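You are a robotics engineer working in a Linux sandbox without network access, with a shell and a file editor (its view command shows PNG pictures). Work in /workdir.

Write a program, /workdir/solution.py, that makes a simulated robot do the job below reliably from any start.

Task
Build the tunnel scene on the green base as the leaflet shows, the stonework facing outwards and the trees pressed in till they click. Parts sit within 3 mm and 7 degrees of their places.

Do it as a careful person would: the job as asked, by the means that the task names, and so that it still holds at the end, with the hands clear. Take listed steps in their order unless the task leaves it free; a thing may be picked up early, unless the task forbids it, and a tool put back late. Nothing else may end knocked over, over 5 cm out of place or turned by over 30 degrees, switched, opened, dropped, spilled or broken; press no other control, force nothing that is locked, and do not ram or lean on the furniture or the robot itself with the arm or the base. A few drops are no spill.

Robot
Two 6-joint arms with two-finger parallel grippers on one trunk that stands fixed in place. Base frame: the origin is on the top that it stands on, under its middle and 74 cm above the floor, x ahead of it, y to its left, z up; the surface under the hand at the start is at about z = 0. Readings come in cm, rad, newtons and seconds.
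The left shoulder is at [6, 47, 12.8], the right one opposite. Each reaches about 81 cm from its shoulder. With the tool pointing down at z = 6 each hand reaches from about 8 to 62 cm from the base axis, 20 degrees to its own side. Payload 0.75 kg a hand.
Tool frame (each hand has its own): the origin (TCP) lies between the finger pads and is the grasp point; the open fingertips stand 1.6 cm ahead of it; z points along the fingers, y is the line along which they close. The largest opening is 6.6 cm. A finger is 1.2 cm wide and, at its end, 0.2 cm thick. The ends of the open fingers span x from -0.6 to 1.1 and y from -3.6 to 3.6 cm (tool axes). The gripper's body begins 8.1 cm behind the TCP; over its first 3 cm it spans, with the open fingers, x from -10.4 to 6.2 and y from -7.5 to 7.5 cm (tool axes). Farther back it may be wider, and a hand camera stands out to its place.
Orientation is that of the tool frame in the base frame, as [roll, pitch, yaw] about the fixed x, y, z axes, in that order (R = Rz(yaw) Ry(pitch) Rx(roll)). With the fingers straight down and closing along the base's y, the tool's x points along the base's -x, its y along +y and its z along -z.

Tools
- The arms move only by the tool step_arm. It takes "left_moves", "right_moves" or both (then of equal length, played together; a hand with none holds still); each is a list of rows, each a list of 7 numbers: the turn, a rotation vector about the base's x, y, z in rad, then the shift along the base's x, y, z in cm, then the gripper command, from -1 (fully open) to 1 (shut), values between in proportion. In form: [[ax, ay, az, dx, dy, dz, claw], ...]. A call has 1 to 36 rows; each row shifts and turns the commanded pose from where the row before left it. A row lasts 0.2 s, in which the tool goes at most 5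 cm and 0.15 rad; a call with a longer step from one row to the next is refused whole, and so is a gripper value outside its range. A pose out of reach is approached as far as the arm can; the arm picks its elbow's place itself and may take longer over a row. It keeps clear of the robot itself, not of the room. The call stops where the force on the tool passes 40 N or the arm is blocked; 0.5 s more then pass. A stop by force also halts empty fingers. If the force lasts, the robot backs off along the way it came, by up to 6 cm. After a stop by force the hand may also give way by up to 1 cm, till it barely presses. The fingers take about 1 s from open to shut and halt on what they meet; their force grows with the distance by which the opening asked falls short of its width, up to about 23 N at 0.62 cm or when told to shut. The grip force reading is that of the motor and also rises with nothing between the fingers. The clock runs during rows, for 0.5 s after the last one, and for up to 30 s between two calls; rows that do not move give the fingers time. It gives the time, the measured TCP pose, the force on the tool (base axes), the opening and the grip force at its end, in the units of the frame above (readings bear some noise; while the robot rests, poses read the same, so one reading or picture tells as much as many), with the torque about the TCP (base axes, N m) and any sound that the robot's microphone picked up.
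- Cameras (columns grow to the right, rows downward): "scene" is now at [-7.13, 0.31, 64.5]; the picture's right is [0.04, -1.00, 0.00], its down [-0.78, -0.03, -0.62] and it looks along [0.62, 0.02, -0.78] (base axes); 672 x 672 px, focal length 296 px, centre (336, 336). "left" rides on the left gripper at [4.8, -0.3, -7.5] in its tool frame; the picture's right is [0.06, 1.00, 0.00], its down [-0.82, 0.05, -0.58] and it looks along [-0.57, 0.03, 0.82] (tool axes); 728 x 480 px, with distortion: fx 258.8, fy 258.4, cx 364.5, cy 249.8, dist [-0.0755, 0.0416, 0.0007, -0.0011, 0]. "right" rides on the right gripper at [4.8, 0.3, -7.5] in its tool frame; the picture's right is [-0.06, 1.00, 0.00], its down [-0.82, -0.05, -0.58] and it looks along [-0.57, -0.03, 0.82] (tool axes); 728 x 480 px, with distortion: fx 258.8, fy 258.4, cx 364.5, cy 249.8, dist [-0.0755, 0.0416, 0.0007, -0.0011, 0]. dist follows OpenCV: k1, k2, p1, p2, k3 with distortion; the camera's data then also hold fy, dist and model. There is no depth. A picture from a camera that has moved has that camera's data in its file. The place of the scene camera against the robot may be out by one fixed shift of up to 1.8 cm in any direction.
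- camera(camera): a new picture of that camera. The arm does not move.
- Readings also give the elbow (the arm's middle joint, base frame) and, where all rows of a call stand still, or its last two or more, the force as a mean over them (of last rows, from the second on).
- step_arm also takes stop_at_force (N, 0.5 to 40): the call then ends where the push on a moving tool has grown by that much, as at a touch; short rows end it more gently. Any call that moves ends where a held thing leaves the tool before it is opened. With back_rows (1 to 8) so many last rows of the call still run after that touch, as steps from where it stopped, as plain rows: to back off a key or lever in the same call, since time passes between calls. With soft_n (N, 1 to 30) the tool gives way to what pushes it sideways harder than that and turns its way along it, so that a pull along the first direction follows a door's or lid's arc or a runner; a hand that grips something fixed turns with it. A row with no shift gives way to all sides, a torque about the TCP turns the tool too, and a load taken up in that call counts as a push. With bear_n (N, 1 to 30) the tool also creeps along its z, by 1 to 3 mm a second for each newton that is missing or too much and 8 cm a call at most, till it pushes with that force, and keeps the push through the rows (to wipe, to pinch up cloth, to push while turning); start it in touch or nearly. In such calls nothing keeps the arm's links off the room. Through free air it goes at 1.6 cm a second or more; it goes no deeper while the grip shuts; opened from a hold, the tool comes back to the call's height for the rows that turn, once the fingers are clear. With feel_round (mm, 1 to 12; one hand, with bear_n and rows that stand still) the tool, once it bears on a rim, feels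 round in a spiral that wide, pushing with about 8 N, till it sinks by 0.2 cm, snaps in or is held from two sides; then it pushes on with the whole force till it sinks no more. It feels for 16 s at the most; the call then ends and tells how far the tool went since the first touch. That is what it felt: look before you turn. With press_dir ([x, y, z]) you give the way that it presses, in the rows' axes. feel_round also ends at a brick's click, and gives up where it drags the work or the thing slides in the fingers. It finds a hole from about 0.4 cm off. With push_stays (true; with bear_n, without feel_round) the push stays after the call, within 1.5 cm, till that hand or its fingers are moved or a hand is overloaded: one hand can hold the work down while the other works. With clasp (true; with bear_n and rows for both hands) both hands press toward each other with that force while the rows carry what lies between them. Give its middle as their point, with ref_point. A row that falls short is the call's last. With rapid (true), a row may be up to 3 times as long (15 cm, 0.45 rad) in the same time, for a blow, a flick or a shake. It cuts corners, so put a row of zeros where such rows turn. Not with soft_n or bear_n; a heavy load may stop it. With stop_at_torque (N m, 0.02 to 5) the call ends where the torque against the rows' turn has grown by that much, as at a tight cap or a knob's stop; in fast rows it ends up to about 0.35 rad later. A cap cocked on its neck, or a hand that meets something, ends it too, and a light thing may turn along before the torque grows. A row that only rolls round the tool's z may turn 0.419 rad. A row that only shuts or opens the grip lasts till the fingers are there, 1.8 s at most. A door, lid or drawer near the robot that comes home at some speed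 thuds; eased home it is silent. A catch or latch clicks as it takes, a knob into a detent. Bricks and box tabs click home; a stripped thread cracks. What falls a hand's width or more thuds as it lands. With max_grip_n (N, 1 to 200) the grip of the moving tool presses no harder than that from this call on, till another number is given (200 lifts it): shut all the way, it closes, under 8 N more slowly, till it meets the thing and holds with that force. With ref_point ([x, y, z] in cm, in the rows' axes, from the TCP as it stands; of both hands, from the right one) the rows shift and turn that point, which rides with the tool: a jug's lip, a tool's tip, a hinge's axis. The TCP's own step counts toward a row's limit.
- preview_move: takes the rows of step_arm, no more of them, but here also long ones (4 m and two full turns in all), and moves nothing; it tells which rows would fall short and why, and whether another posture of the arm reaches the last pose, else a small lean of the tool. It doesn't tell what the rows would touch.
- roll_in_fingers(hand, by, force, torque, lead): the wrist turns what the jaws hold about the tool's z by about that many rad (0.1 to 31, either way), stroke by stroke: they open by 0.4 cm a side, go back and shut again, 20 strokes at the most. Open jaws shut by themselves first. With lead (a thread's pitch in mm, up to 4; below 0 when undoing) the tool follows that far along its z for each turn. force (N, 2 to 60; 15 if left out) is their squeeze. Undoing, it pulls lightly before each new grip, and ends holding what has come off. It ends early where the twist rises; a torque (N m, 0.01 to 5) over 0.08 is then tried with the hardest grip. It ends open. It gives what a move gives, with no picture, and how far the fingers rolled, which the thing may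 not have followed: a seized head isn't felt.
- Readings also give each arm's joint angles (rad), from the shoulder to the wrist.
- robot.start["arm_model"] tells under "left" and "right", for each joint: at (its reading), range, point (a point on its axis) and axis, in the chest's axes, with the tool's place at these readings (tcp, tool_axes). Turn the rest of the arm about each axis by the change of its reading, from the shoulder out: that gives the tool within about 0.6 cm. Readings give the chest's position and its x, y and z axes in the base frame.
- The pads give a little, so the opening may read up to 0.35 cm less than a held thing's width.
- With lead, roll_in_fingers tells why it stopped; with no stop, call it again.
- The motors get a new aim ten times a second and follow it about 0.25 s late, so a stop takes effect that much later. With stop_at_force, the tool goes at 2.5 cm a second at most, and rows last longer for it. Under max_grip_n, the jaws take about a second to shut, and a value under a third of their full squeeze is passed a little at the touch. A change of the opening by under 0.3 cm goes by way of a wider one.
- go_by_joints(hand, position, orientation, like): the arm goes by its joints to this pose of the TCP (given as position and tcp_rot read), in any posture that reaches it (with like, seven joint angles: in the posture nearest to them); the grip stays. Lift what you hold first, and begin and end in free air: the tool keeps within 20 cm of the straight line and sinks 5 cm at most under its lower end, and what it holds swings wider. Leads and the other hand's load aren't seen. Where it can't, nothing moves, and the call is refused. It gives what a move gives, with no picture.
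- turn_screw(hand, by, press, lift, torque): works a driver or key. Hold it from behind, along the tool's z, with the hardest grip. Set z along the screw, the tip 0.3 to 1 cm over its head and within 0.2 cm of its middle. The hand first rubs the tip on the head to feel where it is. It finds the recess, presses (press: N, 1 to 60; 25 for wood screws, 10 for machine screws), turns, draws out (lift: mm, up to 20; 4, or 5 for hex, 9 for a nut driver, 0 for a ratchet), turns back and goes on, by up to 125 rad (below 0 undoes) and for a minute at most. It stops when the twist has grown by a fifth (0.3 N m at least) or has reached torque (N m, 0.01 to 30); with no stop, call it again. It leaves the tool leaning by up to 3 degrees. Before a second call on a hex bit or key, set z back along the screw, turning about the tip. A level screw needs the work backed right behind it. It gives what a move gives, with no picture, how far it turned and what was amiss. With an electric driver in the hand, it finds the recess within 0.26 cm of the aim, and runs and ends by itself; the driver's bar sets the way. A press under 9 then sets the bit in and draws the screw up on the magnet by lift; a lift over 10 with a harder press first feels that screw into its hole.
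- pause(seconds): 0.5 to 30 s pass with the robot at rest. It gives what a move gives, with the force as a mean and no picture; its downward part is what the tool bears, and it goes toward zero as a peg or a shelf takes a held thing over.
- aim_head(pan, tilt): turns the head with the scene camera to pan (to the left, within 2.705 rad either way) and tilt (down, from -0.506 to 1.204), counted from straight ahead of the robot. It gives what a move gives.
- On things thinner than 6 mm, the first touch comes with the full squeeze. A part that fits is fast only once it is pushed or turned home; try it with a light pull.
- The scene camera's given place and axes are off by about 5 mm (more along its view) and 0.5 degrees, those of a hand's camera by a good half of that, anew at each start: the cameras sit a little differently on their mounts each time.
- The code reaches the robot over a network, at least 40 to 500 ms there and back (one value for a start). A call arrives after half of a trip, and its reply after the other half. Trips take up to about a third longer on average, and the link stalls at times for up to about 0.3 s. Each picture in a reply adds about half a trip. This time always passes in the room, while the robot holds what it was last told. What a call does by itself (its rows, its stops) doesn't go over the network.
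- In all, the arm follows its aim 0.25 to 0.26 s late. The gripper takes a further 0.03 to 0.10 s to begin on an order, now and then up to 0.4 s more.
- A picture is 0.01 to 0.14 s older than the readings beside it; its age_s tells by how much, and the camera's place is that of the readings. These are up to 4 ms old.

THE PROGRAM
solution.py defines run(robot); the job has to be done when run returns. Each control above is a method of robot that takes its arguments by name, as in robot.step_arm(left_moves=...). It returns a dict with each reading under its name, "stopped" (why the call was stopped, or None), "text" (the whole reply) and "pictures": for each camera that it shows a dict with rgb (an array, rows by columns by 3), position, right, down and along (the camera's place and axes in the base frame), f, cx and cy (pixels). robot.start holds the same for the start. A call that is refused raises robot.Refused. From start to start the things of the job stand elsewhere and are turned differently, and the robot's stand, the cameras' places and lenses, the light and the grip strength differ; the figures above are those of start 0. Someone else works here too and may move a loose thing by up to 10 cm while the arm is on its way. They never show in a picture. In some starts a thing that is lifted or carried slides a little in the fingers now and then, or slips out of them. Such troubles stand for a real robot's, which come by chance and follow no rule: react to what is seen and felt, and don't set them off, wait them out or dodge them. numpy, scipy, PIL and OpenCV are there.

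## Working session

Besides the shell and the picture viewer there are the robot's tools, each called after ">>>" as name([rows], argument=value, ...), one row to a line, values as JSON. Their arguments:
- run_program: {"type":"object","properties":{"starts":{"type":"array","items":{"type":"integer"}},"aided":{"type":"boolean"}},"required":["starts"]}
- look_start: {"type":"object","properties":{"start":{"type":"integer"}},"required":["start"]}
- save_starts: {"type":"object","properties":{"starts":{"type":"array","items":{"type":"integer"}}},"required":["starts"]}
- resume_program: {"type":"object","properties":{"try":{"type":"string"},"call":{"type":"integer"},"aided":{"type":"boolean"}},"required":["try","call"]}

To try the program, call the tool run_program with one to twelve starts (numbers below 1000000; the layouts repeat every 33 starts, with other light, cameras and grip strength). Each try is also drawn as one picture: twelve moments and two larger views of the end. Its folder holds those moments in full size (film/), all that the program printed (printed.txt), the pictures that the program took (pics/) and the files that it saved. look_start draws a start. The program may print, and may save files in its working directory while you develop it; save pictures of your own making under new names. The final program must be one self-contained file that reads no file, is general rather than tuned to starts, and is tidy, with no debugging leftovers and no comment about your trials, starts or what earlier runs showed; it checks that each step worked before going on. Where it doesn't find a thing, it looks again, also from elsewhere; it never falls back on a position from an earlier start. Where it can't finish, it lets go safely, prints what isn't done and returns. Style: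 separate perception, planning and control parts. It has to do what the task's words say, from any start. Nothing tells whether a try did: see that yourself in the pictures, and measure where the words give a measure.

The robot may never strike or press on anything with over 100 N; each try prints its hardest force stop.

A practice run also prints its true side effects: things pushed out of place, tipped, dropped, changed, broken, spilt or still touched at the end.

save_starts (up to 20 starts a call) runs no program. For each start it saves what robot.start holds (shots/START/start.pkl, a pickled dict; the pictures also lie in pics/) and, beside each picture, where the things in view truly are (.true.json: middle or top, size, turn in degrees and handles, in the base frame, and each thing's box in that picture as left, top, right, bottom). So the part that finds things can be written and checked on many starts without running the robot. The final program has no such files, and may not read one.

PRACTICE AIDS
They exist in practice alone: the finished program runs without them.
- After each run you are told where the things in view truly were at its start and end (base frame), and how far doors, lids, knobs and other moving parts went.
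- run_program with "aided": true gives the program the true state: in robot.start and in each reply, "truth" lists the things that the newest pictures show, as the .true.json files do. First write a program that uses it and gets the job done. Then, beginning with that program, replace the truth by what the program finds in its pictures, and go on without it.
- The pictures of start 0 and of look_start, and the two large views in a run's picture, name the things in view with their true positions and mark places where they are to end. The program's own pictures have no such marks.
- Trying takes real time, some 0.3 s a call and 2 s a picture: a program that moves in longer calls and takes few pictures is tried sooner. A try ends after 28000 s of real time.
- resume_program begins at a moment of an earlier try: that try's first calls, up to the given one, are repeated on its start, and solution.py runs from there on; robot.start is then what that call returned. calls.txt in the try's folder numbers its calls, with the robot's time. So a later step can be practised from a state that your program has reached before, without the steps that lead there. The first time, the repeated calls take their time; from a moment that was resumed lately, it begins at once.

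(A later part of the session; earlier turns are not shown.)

```bash
cd /workdir && cat src/c_body.py src/d_perception.py
```

```text
# ======================================================================================
# The robot's body
# ======================================================================================

HANDS = ("left", "right")
SHOULDER = {"left": pose((6, 47, 12.8)), "right": pose((6, -47, 12.8))}
CAMERA_MOUNT = {"left": pose((4.75, -0.29, -7.515), turn((-0.4900, -0.4616, 1.4595))),
                "right": pose((4.75, 0.29, -7.515), turn((-0.4690, -0.4978, 1.5744)))}
ELBOW, FOREARM, WRIST_TO_TCP = np.array([5.955, 0, 30.005]), 30.0, 19.976
JOINT_LOW = np.array([-2.9, -1.6, 0.42, -2.6, 0.25, -3.05])
JOINT_HIGH = np.array([2.9, 1.2, 3.05, 2.6, 2.19, 3.05])
WIDE_OPEN = 6.6
PAD_X, FINGERTIP = 0.32, 1.63


def spin(axis, angles):
    """Rotation matrices about a fixed unit axis, one for each angle."""
    angles, K = np.asarray(angles)[..., None, None], skew(axis)
    return np.eye(3) + np.sin(angles) * K + (1 - np.cos(angles)) * (K @ K)


def link_poses(q):
    """Upper arm, forearm and tool as seen from the shoulder, for one set of joint angles or many."""
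    upper = spin(Z, q[..., 0]) @ spin(Y, q[..., 1])
    fore = upper @ spin(Y, q[..., 2]) @ spin(Z, q[..., 3])
    tool = fore @ spin(Y, q[..., 4]) @ spin(Z, q[..., 5])
    elbow = upper @ ELBOW
    tcp = elbow + FOREARM * fore[..., 2] + WRIST_TO_TCP * tool[..., 2]
    return pose(0 * elbow, upper), pose(elbow, fore), pose(tcp, tool)


def tool_pose(q):
    return link_poses(q)[2]


def joint_angles(T, least_elbow=0.0):
    """Joint angles for tool poses as seen from the shoulder; a far pose is neared as the elbow allows."""
    wrist = T[..., :3, 3] - WRIST_TO_TCP * T[..., :3, 2]
    upper, crook = length(ELBOW), np.arctan2(ELBOW[0], ELBOW[2])
    bend = np.arccos(np.clip(((wrist ** 2).sum(-1) - upper ** 2 - FOREARM ** 2) / (2 * upper * FOREARM), -1, 1))
    bend = np.maximum(bend, least_elbow - crook)
    waist = np.arctan2(wrist[..., 1], wrist[..., 0])
    shoulder = (np.arctan2(np.hypot(wrist[..., 0], wrist[..., 1]), wrist[..., 2]) - crook
                - np.arctan2(FOREARM * np.sin(bend), upper + FOREARM * np.cos(bend)))
    M = spin(Y, -shoulder - bend - crook) @ spin(Z, -waist) @ T[..., :3, :3]
    return np.stack([waist, shoulder, bend + crook, np.arctan2(M[..., 1, 2], M[..., 0, 2]),
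                     np.arccos(np.clip(M[..., 2, 2], -1, 1)), np.arctan2(M[..., 2, 1], -M[..., 2, 0])], -1)


def within_limits(q, margin=0.0):
    return ((q > JOINT_LOW + margin) & (q < JOINT_HIGH - margin)).all(-1)


def finger_shape(side):
    """A finger of the shut gripper, in tool axes."""
    blade = np.vstack([box((-0.18, 0.825), (0, 0.182), (FINGERTIP, FINGERTIP))[::2],
                       box((-2.093, 2.165), (0.464, 2.479), (-4.5, -4.5))[::2]])
    bulge = [(1.818 + 1.039 * np.cos(a), -5.216 + 1.039 * np.sin(a)) for a in np.radians([-80, -40, 0, 20, 40, 60])]
    root = prism(bulge + [(1.965, -4.5), (-2.093, -4.5), (-2.3, -5.6), (-2.0, -6.3)], 1, 0.972) + 1.436 * Y
    slide = box((-2.6, 1.6), (0.4, 2.6), (-8, -6.2))
    return Shape([(ROBOT, corners * (1, side, 1)) for corners in (blade, root, slide)])


FINGERS = {side: finger_shape(side) for side in SIDES}
JAWS = Shape([(ROBOT, hull.points + side * WIDE_OPEN / 2 * Y) for side in SIDES for hull in FINGERS[side].hulls[:2]],
             spacing=0.2)
PALM = Shape([(ROBOT, box((-2.9, 1.6), 7.5, (-10.2, -6.6))), (ROBOT, box((1, 6.4), 1.3, (-9.8, -7.0))),
              (ROBOT, prism([(-2.5, -10.5), (-8.6, -8.0), (-12.3, -12), (-12.3, -13.5), (-8, -15), (-2.5, -15)], 1, 2.4)),
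              (ROBOT, box((-4.2, 3.2), 2.8, (-16, -8))), (ROBOT, lathe([(4.6, -23.5), (4.6, -15)], sides=8))],
             spacing=1.0)
UPPER_ARM_SHAPE = Shape([(ROBOT, box(3, 3, (0, 33))), (ROBOT, box(3.5, 5.8, (-4, 8))),
                         (ROBOT, box((-3, 9.5), 5.2, (26, 33.5)))], spacing=2.0)
FOREARM_SHAPE = Shape([(ROBOT, lathe([(5.5, -3), (5.5, 5), (3.6, 9)], sides=8)),
                       (ROBOT, lathe([(3.8, 5), (3.8, 32)], sides=8))], spacing=2.0)
FOOT = Shape([(ROBOT, lathe([(11.05, -12.8), (11.05, -11.8)], sides=8) @ turn(np.pi / 8 * Z)),
              (ROBOT, lathe([(7.0, -12), (6.8, -5.0)])), (ROBOT, lathe([(5.5, -5), (5.5, 2.5)])),
              (ROBOT, box((-20, 0), 5.5, (-12.8, -7.2)))], spacing=1.0)
MAST = Shape([(ROBOT, lathe([(4.9, 0), (4.9, 6.5), (3.2, 13)])), (ROBOT, lathe([(1.7, 13), (1.7, 62)], sides=8))],
             spacing=1.0)
CABLES = Shape([(MOTLEY, box((-15, 75), (59, 74), (0, 2)))], spacing=100)


def hand_solids(T, opening):
    """The hand at one tool pose or many, as (shape, pose) pairs: two fingers, then the palm."""
    return [(FINGERS[side], T @ pose(side * opening / 2 * Y)) for side in SIDES] + [(PALM, T)]


def arm_solids(footing, q, opening):
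    upper, fore, tool = (footing @ T for T in link_poses(q))
    return hand_solids(tool, opening) + [(FOREARM_SHAPE, fore), (UPPER_ARM_SHAPE, upper)]


# ======================================================================================
# Perception: pictures and edge fitting
# ======================================================================================
# A tint is (log red/green, log blue/green, log brightness), counted from the colour of the mat.
# For each material: its mean tint, the spread of the tint, and how the hues drift with brightness.

TINTS = {
    WOOD: ((0.18, -0.235, -0.15), (0.040, 0.040, 0.33), (-0.14, 0.11)),
    MAT: ((0.00, 0.00, -0.08), (0.016, 0.018, 0.33), (0.00, 0.01)),
    GRASS: ((-0.025, -0.50, -0.43), (0.036, 0.036, 0.26), (0.08, 0.10)),
    STONE: ((0.11, -0.07, -0.65), (0.032, 0.036, 0.42), (-0.05, 0.10)),
    TURF: ((0.085, -0.27, -0.85), (0.025, 0.038, 0.33), (-0.01, 0.05)),
    LEAF: ((-0.205, -0.72, -1.09), (0.052, 0.085, 0.30), (-0.08, 0.22)),
    BARK: ((0.215, -0.15, -1.10), (0.035, 0.042, 0.33), (-0.08, 0.09)),
    BRICK: ((0.32, -0.20, -1.30), (0.070, 0.055, 0.35), (-0.05, 0.08)),
    SLATE: ((0.035, 0.055, -0.80), (0.022, 0.030, 0.27), (-0.05, 0.08)),
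    CREAM: ((0.11, -0.17, -0.45), (0.030, 0.035, 0.35), (-0.03, 0.05)),
    ROBOT: ((0.10, -0.08, -1.52), (0.050, 0.075, 0.45), (-0.03, 0.02)),
}
TINT_MEAN, TINT_SPREAD, TINT_DRIFT = (np.array(column, np.float32) for column in zip(*TINTS.values()))
PLAIN_WHITE = np.array([0.0, -0.04, 5.15], np.float32)


def tint_misfit(tints, material):
    """Squared distance of tints from a material's, in units of its spread."""
    off = tints - TINT_MEAN[material]
    off[..., :2] -= off[..., 2:] * TINT_DRIFT[material]
    return (off / TINT_SPREAD[material]) ** 2 @ np.ones(3, np.float32)


class Picture:
    """One picture with its lens, its place in the world, and the robot's parts that may be in view."""

    def __init__(self, name, data):
        self.name = name
        self.light = cv2.GaussianBlur((data["rgb"].astype(np.float32) + 8) ** 2, (0, 0), 0.6)
        self.size = np.array(self.light.shape[1::-1])
        self.focal = np.array([data["f"], data.get("fy", data["f"])], float)
        self.centre = np.array([data["cx"], data["cy"]]) - 0.5
        self.distortion = np.array(data.get("dist", np.zeros(5)), float)
        self.reported = pose(data["position"], turn(rotvec(np.column_stack([data[k] for k in ("right", "down", "along")]))))
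        self.pose, self.white, self.robot_solids = self.reported, PLAIN_WHITE, []

    @property
    def eye(self):
        return self.pose[:3, 3]

    def project(self, points):
        local = (points - self.eye) @ self.pose[:3, :3]
        x, y = np.clip(local[:, :2] / np.maximum(local[:, 2:], 1e-3), -9, 9).T
        k1, k2, p1, p2, k3 = self.distortion
        r = x * x + y * y
        gain = 1 + r * (k1 + r * (k2 + r * k3))
        bent = [x * gain + 2 * p1 * x * y + p2 * (r + 2 * x * x), y * gain + p1 * (r + 2 * y * y) + 2 * p2 * x * y]
        return np.column_stack(bent) * self.focal + self.centre

    def frames(self, pixels, border=3):
        return ((pixels > border) & (pixels < self.size - 1 - border)).all(-1)

    def sample(self, pixels):
        """The light at a two-dimensional array of pixel positions."""
        return cv2.remap(self.light, pixels.astype(np.float32), None, cv2.INTER_LINEAR, borderMode=cv2.BORDER_REPLICATE)

    def tints(self, light):
        return np.log(light) @ np.float32([[3, 0, 1], [-3, -3, 1], [0, 3, 1]]) / 6 - self.white

    def sees(self, points, solids):
        """Which points lie in the picture with nothing before them."""
        rays = points - self.eye
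        hit = cast(solids + self.robot_solids, self.eye, rays)[0]
        return self.frames(self.project(points)) & ((1 - hit) * length(rays) < 0.15)

    def outline(self, shape, T, solids):
        """The edge points of a shape that should show, and on which side of each its material lies.

        The side is 1 for the left, -1 for the right, and 0 for both, as at a crease.
        """
        eye = apply(inverse(T), self.eye)
        toward = eye - shape.points
        left, right = (toward * shape.left).sum(1) > 0, (toward * shape.right).sum(1) > 0
        side = left.astype(int) - (right & ~shape.marked)
        index = np.flatnonzero((side != 0) | (left & shape.sharp & (shape.material != LEAF) & (shape.material != ROBOT)))
        index = index[self.frames(self.project(apply(T, shape.points[index])))]
        depth = length(toward[index])
        rays = -toward[index] @ T[:3, :3].T
        clear = (1 - shape.cast(eye, -toward[index])[0]) * depth < 0.05
        clear &= (1 - cast(solids, self.eye, rays)[0]) * depth < 0.12
        beside = unit(np.cross(rays, shape.tangents[index] @ T[:3, :3].T)) * depth[:, None] * 4 / self.focal[0]
        robot = [solid for solid in self.robot_solids if ROBOT not in shape.materials]
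        clear &= (cast(robot, self.eye, np.vstack([rays + beside, rays - beside]))[0] > 1).reshape(2, -1).all(0)
        return index[clear], side[index[clear]]

    def match_edges(self, shape, T, index, side, reach):
        """Searches across each edge point, `reach` pixels either way, for the edge in the picture.

        Gives the pixels found, the edge normals, how good each find is, and each point's share of the outline.
        A close view counts in coarser pixels, since it shows more detail than the shapes have.
        """
        points = apply(T, shape.points[index])
        pixels = self.project(points)
        zoom = np.maximum(self.focal[0] / 16 / length(points - self.eye), 1)[:, None]
        along = (self.project(points + 0.01 * shape.tangents[index] @ T[:3, :3].T) - pixels) * 100 / zoom
        share = np.minimum(length(along) * shape.lengths[index] / 4, 1) * np.where(side == 0, 0.5, 1)
        along = unit(along) * zoom
        outward = along @ [[0, 1], [-1, 0]] * np.where(side < 0, -1, 1)[:, None]
        step = 0.5 if reach <= 6 else 1.0
        flank = round(2 / step)
        offsets = step * np.arange(-round(reach / step) - flank, round(reach / step) + flank + 1)
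        lines = pixels[:, None] + offsets[:, None] * outward[:, None]
        light = sum(self.sample(lines + k * along[:, None]) for k in (-1.4, 0, 1.4)) / 3
        slope = np.linalg.norm(np.gradient(light, step, axis=1), axis=2)
        tints = self.tints(light)
        likeness = 1 / (1 + tint_misfit(tints, shape.material[index, None]) / 12) ** 2
        inner, outer = likeness[:, :-2 * flank], likeness[:, 2 * flank:]
        before, here, after = (slope[:, flank + k:len(offsets) - flank + k] for k in (-1, 0, 1))
        contrast = np.linalg.norm((tints[:, :-2 * flank] - tints[:, 2 * flank:]) * (2.5, 2.0, 1.0), axis=2)
        crispness = here / light[:, flank:-flank].mean(2)
        fitting = np.where(side[:, None] == 0, 0.15 + 0.6 * np.minimum(inner, outer),
                           0.1 + 0.3 * inner + 0.9 * np.sqrt(np.maximum(inner - outer, 0)))
        quality = (np.clip(contrast / 0.25 - 0.15, 0, 1) * crispness / (crispness + 0.15) * fitting
                   * ((here >= before) & (here > after)))
        offsets = offsets[flank:-flank]
        best = np.arange(len(index)), (quality * np.exp(-(offsets / reach) ** 2)).argmax(1)
        curve = np.minimum(before[best] - 2 * here[best] + after[best], -1e-6)
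        offset = offsets[best[1]] + step * np.clip(0.5 * (before[best] - after[best]) / curve, -1, 1)
        return pixels + offset[:, None] * outward, outward / zoom ** 2, np.minimum(2 * quality[best], 1), share


class Fit:
    """The pose at which a shape's edges lie best on those in some pictures.

    It starts at `start` and is drawn toward `expected`, whose covariance is `spread`. Afterwards `spread` is
    the covariance of the result, `extent` tells how much outline was in view and `agreement` which share of
    it was found.
    """

    def __init__(self, shape, pictures, solids, expected, spread, reaches, start=None):
        self.pose = expected if start is None else start
        stiffness = np.linalg.inv(spread)
        self.spread, self.agreement, self.extent = spread, 0.0, 0.0
        outlined = None
        for reach in reaches:
            if outlined is None or np.abs(gap(self.pose, outlined) * np.repeat([1, shape.radius], 3)).max() > 0.12:
                outlined = self.pose
                outlines = [(picture, *picture.outline(shape, self.pose, solids)) for picture in pictures]
            matches = [(picture, shape.points[index], *picture.match_edges(shape, self.pose, index, side, reach))
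                       for picture, index, side in outlines if len(index)]
            for tolerance in np.maximum(reach * np.array([1.0, 0.6, 0.4]), 1.0):
                self._improve(matches, expected, stiffness, tolerance)
        self.trusted = self.agreement > 0.45 and self.extent > 20

    def _improve(self, matches, expected, stiffness, tolerance):
        """One step of robust least squares."""
        H, g = stiffness.copy(), stiffness @ gap(expected, self.pose)
        agreeing = self.extent = 0.0
        for picture, points, found, normals, quality, share in matches:
            points = apply(self.pose, points)
            across = (picture.project((points + 1e-3 * np.eye(4, 3, -1)[:, None]).reshape(-1, 3)).reshape(4, -1, 2)
                      * normals).sum(2)
            by_shift = (across[1:] - across[0]).T * 1e3
            J = np.hstack([by_shift, np.cross(points - self.pose[:3, 3], by_shift)])
            miss = (found * normals).sum(1) - across[0]
            weight = quality * share / (1 + (miss / tolerance) ** 2) ** 2 / tolerance ** 2
            H += J.T @ (J * weight[:, None])
            g += J.T @ (weight * miss)
            agreeing += (np.minimum(2 * quality, 1) * share * np.exp(-(miss / 1.3) ** 2)).sum()
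            self.extent += share.sum()
        self.spread = np.linalg.inv(H)
        self.pose = nudged(self.pose, self.spread @ g)
        self.agreement = agreeing / max(self.extent, 1)


def spread_of(shift, twist):
    """A pose covariance from standard deviations, each one number or one for each axis."""
    return np.diag(np.concatenate([np.ones(3) * shift, np.ones(3) * twist]) ** 2)


# ======================================================================================
# Perception: where the robot and its cameras truly are
# ======================================================================================

def spot_base(picture, expected, reach, sweep, things=()):
    """Looks for the pattern of the base's top in a plan view around the expected pose; gives (pose, likeness)."""
    cell = 0.25
    xs, ys = np.arange(-66, 67) * cell, np.arange(-50, 51) * cell
    pattern = BASE.on_marked_top(grid(xs, ys, 0.0).reshape(-1, 3)).reshape(len(ys), -1).astype(np.float32) * 2 - 1
    pattern = cv2.GaussianBlur(pattern, (0, 0), 1.2)
    extra = round(reach / cell)
    span = np.arange(-72 - extra, 73 + extra) * cell
    points = apply(expected, grid(span, span, 0.0).reshape(-1, 3))
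    tints = picture.tints(picture.sample(picture.project(points).reshape(len(span), -1, 2)))
    green = np.clip((-tints[..., 1] - 1.2 * tints[..., 0] - 0.3) / 0.12, -1, 1)
    green = (green * picture.sees(points, list(things)).reshape(green.shape)).astype(np.float32)
    middle, best = (len(span) - 1) / 2, (expected, -1.0)
    for yaw in np.arange(-sweep, sweep + 1e-6, 2 * DEG):
        upright = cv2.warpAffine(green, cv2.getRotationMatrix2D((middle, middle), yaw / DEG, 1), green.shape)
        _, score, _, corner = cv2.minMaxLoc(cv2.matchTemplate(upright, pattern, cv2.TM_CCORR) / abs(pattern).sum())
        if score > best[1]:
            best = expected @ flat_pose(0, 0, 0, yaw) @ flat_pose(span[corner[0]] - xs[0], span[corner[1]] - ys[0]), score
    return best


class Calibration:
    """A Gaussian belief about the arms' joint errors and footings, the cameras' mounts and the base's place.

    Each arm also has a drift: a small further joint error that holds only near the present posture.
    """

    DRIFT = 0.0012
    FIRST = {"left": 0, "right": 24, "scene": 48, "base": 54}

    def __init__(self, stand):
        """`stand` is a rough pose of the robot's frame in the world."""
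        self.stand = stand
        arm = ([0.025, 0.012, 0.015, 0.05, 0.05, 0.05] + [self.DRIFT] * 6
               + [1.6, 1.6, 0.2, 0.006, 0.006, 0.001] + [0.25] * 3 + [0.004] * 3)
        self.state = np.zeros(60)
        self.spread = np.diag(np.square(2 * arm + [1.2] * 3 + [0.012] * 3 + [0.3, 0.3, 0.005, 0.0003, 0.0003, 0.015]))
        self.postures = {}

    def _values(self, name, group, state):
        first = self.FIRST[name] + 6 * group
        return (self.state if state is None else state)[..., first:first + 6]

    def joint_errors(self, hand, state=None):
        return self._values(hand, 0, state) + self._values(hand, 1, state)

    def footing(self, hand, state=None):
        return nudged(self.stand @ SHOULDER[hand], self._values(hand, 2, state))

    def base(self, state=None):
        return nudged(ORIGIN, self._values("base", 0, state))

    def tool(self, hand, q, state=None):
        """The true tool pose at the given joint readings."""
        return self.footing(hand, state) @ tool_pose(q + self.joint_errors(hand, state))

    def readings(self, hand, T, least_elbow=0.0):
        """The joint readings at which the tool truly has the given pose."""
        q = joint_angles(inverse(self.footing(hand)) @ T, least_elbow) - self.joint_errors(hand)
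        return (q + np.pi) % (2 * np.pi) - np.pi

    def camera(self, picture, state=None):
        if picture.name == "scene":
            return nudged(self.stand @ picture.reported, self._values("scene", 0, state))
        mount = nudged(CAMERA_MOUNT[picture.name], self._values(picture.name, 3, state))
        return self.tool(picture.name, self.postures[picture.name], state) @ mount

    def note_posture(self, picture):
        """Takes the joint readings from a hand camera's reported place; the drift fades with the way gone."""
        hand = picture.name
        q = joint_angles(inverse(SHOULDER[hand]) @ picture.reported @ inverse(CAMERA_MOUNT[hand]))
        keep = np.ones(60)
        self._values(hand, 1, keep)[:] = np.exp(-length(q - self.postures.get(hand, q)) - 0.02)
        self.state *= keep
        self.spread = self.spread * np.outer(keep, keep) + np.diag((1 - keep ** 2) * self.DRIFT ** 2)
        self.postures[hand] = q

    def loosen_base(self, shift):
        """Allows for the base having been pushed by about so much."""
        self.spread[54:, 54:] += spread_of((shift, shift, 0), (0, 0, shift / 12))

    def _apparent(self, picture, body):
        """Where a body seems to be from the picture's present place, and how that depends on the state."""
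        states = self.state + 1e-5 * np.eye(61, 60, -1)
        poses = picture.pose @ inverse(self.camera(picture, states)) @ body(states)
        return poses[0], gap(poses[1:], poses[0]).T * 1e5

    def doubt(self, picture, body, points):
        """By how many pixels points of a body may lie off their expected places."""
        T, J = self._apparent(picture, body)
        sizes, axes = np.linalg.eigh(J @ self.spread @ J.T)
        pixels = picture.project(apply(T, points))
        moved = picture.project(apply(nudged(T, (axes * np.sqrt(abs(sizes))).T), points).reshape(-1, 3))
        off = np.sqrt(((moved.reshape(6, -1, 2) - pixels) ** 2).sum((0, 2)))[picture.frames(pixels)]
        return np.median(off) if len(off) else 0.0

    def observe(self, picture, shape, body, solids, reaches, slack, start=None):
        """Fits a shape whose pose is body(state) and, if its edges agree, learns from the fit.

        `slack` is how far, in cm, a fit may err as a whole.
        """
        expected, J = self._apparent(picture, body)
        loose = spread_of(slack, slack / 15)
        before = J @ self.spread @ J.T + loose
        fit = Fit(shape, [picture], solids, expected, before, reaches, start)
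        if fit.trusted:
            prior = self.state.copy()
            for _ in range(3):
                T, J = self._apparent(picture, body)
                total = J @ self.spread @ J.T + loose
                gain = self.spread @ J.T @ np.linalg.inv(total)
                self.state = prior + gain @ (gap(fit.pose, T) + J @ (self.state - prior))
            after = np.linalg.inv(np.linalg.inv(fit.spread) - np.linalg.inv(before) + np.linalg.inv(total))
            self.spread = self.spread - gain @ (total - after) @ gain.T
            self.spread = (self.spread + self.spread.T) / 2
            picture.pose = self.camera(picture)
        return fit
```

```bash
cd /workdir && cat src/e_parts.py
```

```text
# ======================================================================================
# Perception: finding and measuring the parts
# ======================================================================================

DIRECTIONS = unit(np.array([v for v in product(range(-2, 3), repeat=3) if 2 in np.abs(v)], float))
ATTITUDES = np.concatenate([turn(yaw * Z) @ Rotation.create_group("O").as_matrix() for yaw in np.arange(4) * np.pi / 8])


@cache
class Skin:
    """Patches that cover a shape's surface, and from which directions the shape itself doesn't hide them."""

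    def __init__(self, shape, samples=20000):
        triangles = np.concatenate([hull.points[hull.simplices] for hull in shape.hulls])
        normals = np.concatenate([hull.equations[:, :3] for hull in shape.hulls])
        materials = np.repeat(shape.materials, [hull.nsimplex for hull in shape.hulls])
        areas = length(np.cross(triangles[:, 1] - triangles[:, 0], triangles[:, 2] - triangles[:, 0])) / 2
        face = RANDOM.choice(len(areas), samples, p=areas / areas.sum())
        points = np.einsum("nk,nkc->nc", RANDOM.dirichlet((1, 1, 1), samples), triangles[face])
        outside = shape.distance(points + 0.01 * normals[face]) > 0
        points, face = points[outside], face[outside]
        size = np.sqrt(areas.sum() * outside.mean() / 150)
        keys = np.column_stack([np.round(points / size), np.round(normals[face] * 0.9), materials[face]])
        keys, patch, counts = np.unique(keys, axis=0, return_inverse=True, return_counts=True)
        sums = np.column_stack([np.bincount(patch, column) for column in np.hstack([points, normals[face]]).T])
        self.points = (sums[:, :3] / counts[:, None]).astype(np.float32)
        self.areas = (sums[:, 3:] * areas.sum() / samples).astype(np.float32)
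        self.materials = keys[:, -1].astype(int)
        self.open = np.array([shape.cast(eye, self.points - eye)[0] > 0.99 for eye in 50 * DIRECTIONS])
        self.open |= DIRECTIONS @ unit(self.areas).T < 0.1


class View:
    """A square cut from a picture around some place.

    For each cell and material, `gain` tells from -1 to 1 how much the colour speaks for that material and
    against the solids that are known to be there.
    """

    def __init__(self, picture, solids, centre, radius, cells=128):
        self.picture, self.solids, self.cells = picture, solids, cells
        along = unit(centre - picture.eye)
        right = unit(np.cross(picture.pose[:3, 1], along))
        self.pose = pose(picture.eye, np.column_stack([right, np.cross(along, right), along]))
        self.pitch = 2 * radius / length(centre - picture.eye) / cells
        span = (np.arange(cells) - (cells - 1) / 2) * self.pitch
        self.rays = grid(span, span, 1.0).reshape(-1, 3) @ self.pose[:3, :3].T
        depth, known = (a.reshape(cells, cells) for a in cast(solids + picture.robot_solids, picture.eye, self.rays))
        pixels = picture.project(picture.eye + self.rays).reshape(cells, cells, 2)
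        tints = picture.tints(picture.sample(pixels))
        likeness = np.array([np.maximum(-3.5 * np.log1p(tint_misfit(tints, material) / 6), -5) for material in TINTS])
        background = np.max([np.where(widened(known == material, 1), likeness[material], -5) for material in TINTS], 0)
        telling = picture.frames(pixels) & (known != MOTLEY) & (known >= 0)
        telling[[0, -1], :] = telling[:, [0, -1]] = False
        self.gain = np.clip((likeness - background) / 2, -1, 1) * telling
        self.depth, self.known = np.where(telling, depth, 0).astype(np.float32), known

    def cell(self, local):
        """Row and column for points in the view's own axes."""
        scale = np.float32(1 / self.pitch) / np.maximum(local[..., 2], 0.1)
        return tuple(np.clip(local[..., k] * scale + self.cells / 2, 0, self.cells - 1).astype(int) for k in (1, 0))

    def score(self, shape, poses):
        """Roughly the gain over a shape's outline, in square cm, for each of many poses."""
        skin, relative = Skin(shape), (inverse(self.pose) @ poses).astype(np.float32)
        local = apply(relative, skin.points)
        cell = self.cell(local)
        toward = unit(inverse(relative)[:, :3, 3] - shape.middle).astype(np.float32)
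        shown = np.maximum(toward @ skin.areas.T, 0) * skin.open[(toward @ DIRECTIONS.T).argmax(1)]
        return (shown * self.gain[(skin.materials, *cell)] * (local[..., 2] < self.depth[cell] + 0.2)).sum(1)

    def density(self, shape, points):
        """How much of the surroundings of each point has the shape's colours."""
        local = apply(inverse(self.pose), points)
        blur = 0.35 * shape.radius / np.median(local[:, 2]) / self.pitch
        colour = cv2.GaussianBlur(np.maximum(self.gain[main_materials(shape)].max(0), 0), (0, 0), blur)
        return colour[self.cell(local)] * (local[:, 2] < self.depth[self.cell(local)])

    def cover(self, shape, T):
        """Gain and area inside a shape's outline, then those of a band around it, in square cm."""
        depth, material = (a.reshape(self.depth.shape) for a in cast([(shape, T)], self.picture.eye, self.rays))
        size = self.pitch * length(apply(T, shape.middle) - self.picture.eye)
        inside = (depth < self.depth + 0.05) & (self.known != material)
        band = widened(material >= 0, 0.7 / size) & ~widened(material >= 0, 0.25 / size) & (self.depth > 0)
        beside = self.gain[main_materials(shape)].max(0)[band] > 0.5
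        return np.array([self.gain[(material[inside], *np.nonzero(inside))].sum(), inside.sum(),
                         beside.sum(), band.sum()]) * size ** 2


def widened(mask, cells):
    return cv2.dilate(mask.astype(np.uint8), np.ones((2 * round(cells) + 1,) * 2, np.uint8)) > 0


@cache
def main_materials(shape):
    areas = np.bincount(Skin(shape).materials, length(Skin(shape).areas))
    return np.flatnonzero(areas > 0.25 * areas.sum())


def pattern_evidence(kind, T, pictures, solids):
    """Above zero where the pictures show a part's patterned face on the side on which the pose has it."""
    face, through = kind.pattern[0].reshape(-1, 3), kind.pattern[1]
    steps = 0.14 * np.array([side * axis for axis in (X, Y, Z) for side in SIDES if not axis @ through])
    evidence = 0.0
    for picture in pictures:
        toward = apply(inverse(T), picture.eye) - face.mean(0)
        facing = -unit(through) @ unit(toward)
        points = face if facing > 0 else face + through
        points = points[picture.sees(apply(T, points), solids)]
        if len(points) > 15:
            pixels = picture.project(apply(T, (points[:, None] + steps).reshape(-1, 3))).reshape(len(points), -1, 2)
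            roughness = np.median(picture.tints(picture.sample(pixels))[..., 2].std(1))
            clarity = min(abs(facing) * picture.focal[0] / length(toward) / 8, 1) ** 2
            evidence += np.sign(facing) * clarity * np.clip(np.log(roughness / 0.025 + 1e-6), -1, 1)
            DEV_ROUGH.append((kind.name, facing, length(toward), roughness, len(points)))  # DEV
    return evidence
DEV_ROUGH = []  # DEV


class Sighting:
    """A part's pose as fitted to some views, with the measures of how well it explains them."""

    def __init__(self, kind, views, expected, spread, start=None):
        pictures, solids = [view.picture for view in views], views[0].solids
        fit = Fit(kind.shape, pictures, solids, expected, spread, (7, 5, 4, 3, 2), start)
        self.pose, self.spread, self.agreement, self.extent = fit.pose, fit.spread, fit.agreement, fit.extent
        gain, self.area, beside, band = sum(view.cover(kind.shape, self.pose) for view in views)
        self.support, self.spill = gain / max(self.area, 1), beside / max(band, 1)
        self.pattern = pattern_evidence(kind, self.pose, pictures, solids) if kind.pattern else 1.0
        self.quality = self.agreement + 0.5 * (self.support - self.spill)
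        self.present = self.agreement > 0.4 and self.support > 0.25
        self.merit = (gain - beside) * (0.5 + self.agreement) * (1 + 0.2 * np.tanh(self.pattern))


def climb(shape, views, poses, spread, rounds=9):
    """Improves many poses at once by ever smaller random steps, drops the worse ones and gives the best first."""
    jolt = np.linalg.cholesky(spread).T
    for k in range(rounds):
        steps = RANDOM.normal(size=(len(poses), max(8, 200 // len(poses)), 6)) @ jolt * 0.8 ** k
        steps[:, 0] = 0
        tried = nudged(poses[:, None] @ pose(shape.middle), steps) @ pose(-shape.middle)
        scores = sum(view.score(shape, tried.reshape(-1, 4, 4)) for view in views).reshape(len(poses), -1)
        kept = np.argsort(-scores.max(1))[:max(6, int(0.72 * len(poses)))]
        poses = tried[kept, scores.argmax(1)[kept]]
    return poses


def displacement(kind, A, B):
    """How far the corners of a part lie apart at two poses, at the most."""
    if kind.symmetry > 2:
        return length(apply(A, kind.shape.corners * Z) - apply(B, kind.shape.corners * Z)).max()
    twins = B @ pose(rotation=spin(Z, np.arange(kind.symmetry) * 2 * np.pi / kind.symmetry))
    return length(apply(A, kind.shape.corners) - apply(twins, kind.shape.corners)).max(1).min()


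def distinct(kind, poses, count):
    """The first so many of the poses that differ clearly from one another."""
    kept = []
    for T in poses:
        if len(kept) < count and all(displacement(kind, T, other) > 0.2 * kind.shape.radius for other in kept):
            kept.append(T)
    return kept


def find_part(kind, views, centre, radius):
    """Searches views from several sides for a part in any attitude near a place; gives a sighting or None."""
    shape, loose = kind.shape, spread_of(0.4, 0.1)

    def promising(poses):
        scores = sum(view.score(shape, poses) for view in views)
        return poses[scores > max(0.7 * scores.max(), len(views))]

    perches = np.array([T for T in kind.perches if length((T[:3, 3] - centre)[:2]) < radius])
    if len(perches):
        sightings = [Sighting(kind, views, T, spread_of(0.1, 0.02)) for T in promising(perches)]
        DEV_SIGHT.extend((kind.name, "perch", s) for s in sightings)  # DEV
        sightings = [s for s in sightings if s.agreement > 0.45 and s.support > 0.5 and s.pattern > 0.1]
        if sightings:
            return max(sightings, key=lambda s: s.support * s.agreement)
    span = np.arange(-radius, radius + 0.1, 0.7)
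    points = np.concatenate([grid(centre[0] + span, centre[1] + span, z).reshape(-1, 3)
                             for z in np.arange(TABLE_TOP + 0.4, 11, 0.7)])
    density = np.sort([view.density(shape, points) for view in views], 0)
    density = (density[-2] + density.mean(0)) / 2
    if density.max() < 0.15:
        return None
    poses = pose(points[density.argmax()], ATTITUDES) @ pose(-shape.middle)
    poses = climb(shape, views, poses, spread_of(0.17 * shape.radius, 0.2), rounds=12)
    best = max((Sighting(kind, views, T, loose) for T in distinct(kind, promising(poses), 3)), key=lambda s: s.merit)
    flips = best.pose @ pose(shape.middle, turn(np.pi * np.eye(4, 3))) @ pose(-shape.middle)
    best = max([best] + [Sighting(kind, views, T, loose) for T in promising(flips)], key=lambda s: s.merit)
    DEV_SIGHT.append((kind.name, "free", best))  # DEV
    return best if best.agreement > 0.5 and best.support > 0.5 and best.spill < 0.25 and best.pattern > 0.1 else None
DEV_SIGHT = []  # DEV


def views_of(shape, T, pictures, solids):
    """Views around a shape's expected place, from those pictures that have it before them."""
    centre = apply(T, shape.middle)
    return [View(picture, solids, centre, 1.15 * shape.radius + 2) for picture in pictures
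            if picture.frames(picture.project(centre[None]), border=-60)[0]]


def measure_again(kind, views, expected, pivot, play, upsets):
    """Measures a part that is likely to be where it is expected, but may have given way.

    `play` is the covariance of its giving way and `upsets` are some larger ways to do so, in the axes of `pivot`.
    """

    def spread_at(point):
        lever = np.block([[np.eye(3), -skew(point - pivot[:3, 3])], [np.zeros((3, 3)), np.eye(3)]])
        lever = lever @ np.kron(np.eye(2), pivot[:3, :3])
        return lever @ play @ lever.T

    starts = climb(kind.shape, views, pivot @ upsets @ inverse(pivot) @ expected, spread_at(apply(expected, kind.shape.middle)))
    spread = spread_at(expected[:3, 3])
    firm = Sighting(kind, views, expected, 0.03 * spread + spread_of(0.04, 0.01))
    moved = max((Sighting(kind, views, expected, 4 * spread, start) for start in (expected, *starts[::2])),
                key=lambda s: s.quality)
    DEV_SIGHT.extend([(kind.name, "firm", firm), (kind.name, "moved", moved)])  # DEV
    return firm if firm.quality > moved.quality - 0.03 else moved


def measure_held(kind, views, expected, pad):
    """A held part may slide down or swing between the pads, whose place and axes `pad` gives."""
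    slips = [pose(drop * pad[2, :3], spin(Y, size ** 3)) for size in np.linspace(-1, 1, 11) for drop in (0, -0.7)]
    return measure_again(kind, views, expected, pad, spread_of((0.25, 0.06, 0.25), (0.04, 0.12, 0.04)), np.array(slips))


def measure_resting(kind, views, expected):
    """A part at rest may have shifted or may lean."""
    leans = pose(rotation=spin(X, np.array([-0.14, 0, 0.14] * 2)))
    return measure_again(kind, views, expected, expected, spread_of(0.15, 0.05), leans)


def strange_spots(picture, solids, kinds):
    """The places, largest first, where a picture shows colours of the given kinds that nothing known explains."""
    view = View(picture, solids, apply(picture.pose, Z), 1.15, cells=400)
    materials = np.concatenate([main_materials(kind.shape) for kind in kinds])
    strange = (view.gain[materials].max(0) > 0.5) & ~widened(view.known == ROBOT, 2)
    strange = cv2.GaussianBlur(strange.astype(np.float32), (0, 0), 1.0) > 0.55
    count, labels = cv2.connectedComponents(strange.astype(np.uint8))
    spots = []
    for label in range(1, count):
        cells = np.flatnonzero(labels == label)
        depth, rays = view.depth.ravel()[cells], view.rays[cells]
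        area = ((depth * view.pitch) ** 2 / length(rays)).sum()
        if area > 2.5:
            spots.append((area, picture.eye + (rays * depth[:, None] - unit(rays) * min(0.6 * area ** 0.5, 4)).mean(0)))
    return [place for _, place in sorted(spots, key=lambda spot: -spot[0])]


def spot_leaflet(picture):
    """The pose of the leaflet, which hides a stretch of the table behind the board."""
    xs = np.arange(-45, 45.1, 0.5)
    points = np.concatenate([grid(xs, np.array([15.4 + 0.84 * up]), TABLE_TOP + up) for up in (2, 4, 6)])
    tints = picture.tints(picture.sample(picture.project(points.reshape(-1, 3)).reshape(3, -1, 2)))
    paper = np.sign(tint_misfit(tints, WOOD) - 14) * picture.sees(points.reshape(-1, 3), []).reshape(3, -1)
    return flat_pose(xs[np.convolve(paper.sum(0), np.ones(89), "same").argmax()], 0)


# ======================================================================================
# Perception: what is known of the table
# ======================================================================================

@dataclass(eq=False)
class Part:
    kind: Kind
    pose: np.ndarray
    seat: np.ndarray = None  # set once it has been seen to sit there


@dataclass(eq=False)
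class Grasp:
    grip: Grip
    pose: np.ndarray  # of the tool, in the part's axes
    lead: float  # how far the tool has to back off to be free of the part


@dataclass(eq=False)
class Hold:
    hand: str
    part: Part
    grasp: Grasp


class World:
    """The robot's belief about itself and the things on the table."""

    def __init__(self, calibration, arms):
        self.calibration, self.arms = calibration, arms
        self.parts, self.hold, self.leaflet = [], None, ORIGIN
        self.uncharted = True  # tall things may stand where none are known

    def tool(self, hand):
        return self.calibration.tool(hand, self.arms[hand].q)

    def pose_of(self, part):
        if self.hold and self.hold.part is part:
            return self.tool(self.hold.hand) @ inverse(self.hold.grasp.pose)
        return part.pose if part.seat is None else self.calibration.base() @ part.seat

    def missing(self):
        """The kinds of which a part is unaccounted for, those that are easiest to tell first."""
        return [kind for kind in (HILL, SLOPE, HUT, TREE, TRACK, PORTAL, *WALLS)
                if sum(part.kind is kind for part in self.parts) < len(kind.seats)]

    def open_steps(self):
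        return [(kind, seat) for kind, seat in STEPS if not any(part.seat is seat for part in self.parts)]

    def ground(self):
        return [(TABLE, ORIGIN), (BOARD, ORIGIN), (BASE, self.calibration.base())]

    def fixtures(self):
        stand = self.calibration.stand
        return ([(LEAFLET, self.leaflet), (CABLES, stand), (MAST, stand)]
                + [(FOOT, self.calibration.footing(hand)) for hand in HANDS])

    def things(self, but=None):
        return [(part.kind.shape, self.pose_of(part)) for part in self.parts if part is not but]

    def solids(self, but=None):
        return self.ground() + self.fixtures() + self.things(but)

    def arm(self, hand, q=None, opening=None):
        """The solids of an arm as it stands, or at other joint readings."""
        q = self.arms[hand].q if q is None else q
        opening = self.arms[hand].opening if opening is None else opening
        return arm_solids(self.calibration.footing(hand), q + self.calibration.joint_errors(hand), opening)

    def on_table(self, place):
        x, y, _ = apply(inverse(self.calibration.stand), place)
        return -6 < x < 66 and abs(y) < 62


class Eyes:
    """Places pictures in the world by the base and the board, and reads the parts from them."""

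    MAT_SAMPLES = grid(np.arange(-15.5, 32), np.arange(-17.5, -11.6), MAT_TOP).reshape(-1, 3)
    GRASS_SAMPLES = grid(np.arange(-14.0, 15), np.array([-10.4, -3.0, 3.0, 10.4]), 0.0).reshape(-1, 3)

    def __init__(self, world):
        self.world, self.calibration = world, world.calibration
        self.whites = {name: [] for name in (*HANDS, "scene")}
        self.jaws_seen = dict.fromkeys(HANDS, 0)

    def place(self, picture):
        name, calibration, world = picture.name, self.calibration, self.world
        if name in HANDS:
            calibration.note_posture(picture)
        picture.pose = calibration.camera(picture)
        picture.white = np.median(self.whites[name] or [PLAIN_WHITE], 0)
        if name in HANDS and self.jaws_seen[name] < 3 and world.arms[name].opening > WIDE_OPEN - 0.05:
            fit = calibration.observe(picture, JAWS, lambda state: calibration.tool(name, calibration.postures[name], state),
                                      [], (20, 10, 5, 3, 2), 0.02)
            self.jaws_seen[name] += fit.trusted
        picture.robot_solids = self._robot_solids(name)
        self._find_base(picture)
        calibration.observe(picture, BOARD, lambda state: ORIGIN, world.things() + [(BASE, calibration.base())], (3, 2), 0.03)
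        picture.robot_solids = self._robot_solids(name)
        self._find_white(picture)
        return picture

    def _robot_solids(self, camera):
        return [solid for hand in HANDS for solid in self.world.arm(hand) if hand != camera or solid[0] is not PALM]

    def _find_base(self, picture):
        """Fits the base's edges; if they aren't where they should be, searches for the base first."""
        calibration, things = self.calibration, self.world.things()
        doubt = calibration.doubt(picture, calibration.base, BASE.points[::20])
        start = spot_base(picture, calibration.base(), 10, 10 * DEG, things)[0] if doubt > 8 else None
        reaches = [reach for reach in (14, 8, 5, 3, 2) if reach < 5 * doubt + 3.1]
        fit = calibration.observe(picture, BASE, calibration.base, things, reaches, 0.01, start)
        picture.base_fit = (doubt, fit.agreement, fit.extent)  # DEV
        if not fit.trusted and fit.extent > 150 and doubt < 3:
            start, likeness = spot_base(picture, calibration.base(), 11, 30 * DEG, things)
            fit = Fit(BASE, [picture], things, start, spread_of((0.3, 0.3, 0.01), (0.001, 0.001, 0.03)), (8, 5, 3, 2))
            if likeness > 0.3 and fit.agreement > 0.55:
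                calibration.loosen_base(length(gap(fit.pose, calibration.base()) * np.repeat([1, 12], 3)))
                calibration.observe(picture, BASE, calibration.base, things, (3, 2), 0.01, fit.pose)

    def _find_white(self, picture):
        solids = self.world.solids()
        mat, grass = (points[picture.sees(points, solids)] for points in (self.MAT_SAMPLES, self.GRASS_SAMPLES))
        if len(mat) > 30 and len(grass) > 30:
            mat, grass = (picture.tints(picture.sample(picture.project(points)[None]))[0] for points in (mat, grass))
            offset = np.float32([*np.median(mat, 0)[:2], np.percentile(grass[:, 2], 60) + 0.4])
            self.whites[picture.name].append(picture.white + offset)
            picture.white = np.median(self.whites[picture.name], 0)

    def discover(self, pictures, centre):
        """Adds to the world all missing parts that the pictures show near a place."""
        views = None
        for kind in self.world.missing():
            while kind in self.world.missing():
                views = views or [View(picture, self.world.solids(), centre, 14, cells=192) for picture in pictures]
                sighting = find_part(kind, views, centre, 7.5)
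                if not sighting:
                    break
                self.world.parts.append(Part(kind, sighting.pose))
                views = None

    def has_vanished(self, part, picture):
        """Whether a picture plainly shows that a part is no longer at its place."""
        shape, T = part.kind.shape, self.world.pose_of(part)
        view = View(picture, self.world.solids(but=part), apply(T, shape.middle), shape.radius + 1, cells=48)
        gain, area = view.cover(shape, T)[:2]
        return area > 4 and gain < 0.1 * area

    def measure(self, part, pictures):
        """A sighting of a known part near its believed pose, or None if the pictures show too little of that place."""
        expected, hold = self.world.pose_of(part), self.world.hold
        views = views_of(part.kind.shape, expected, pictures, self.world.solids(but=part))
        if sum(view.cover(part.kind.shape, expected)[1] for view in views) < 1:
            return None
        if hold and hold.part is part:
            pad = self.world.tool(hold.hand) @ pose((PAD_X, 0, FINGERTIP - hold.grasp.grip.beyond))
            return measure_held(part.kind, views, expected, pad)
        return measure_resting(part.kind, views, expected)
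```

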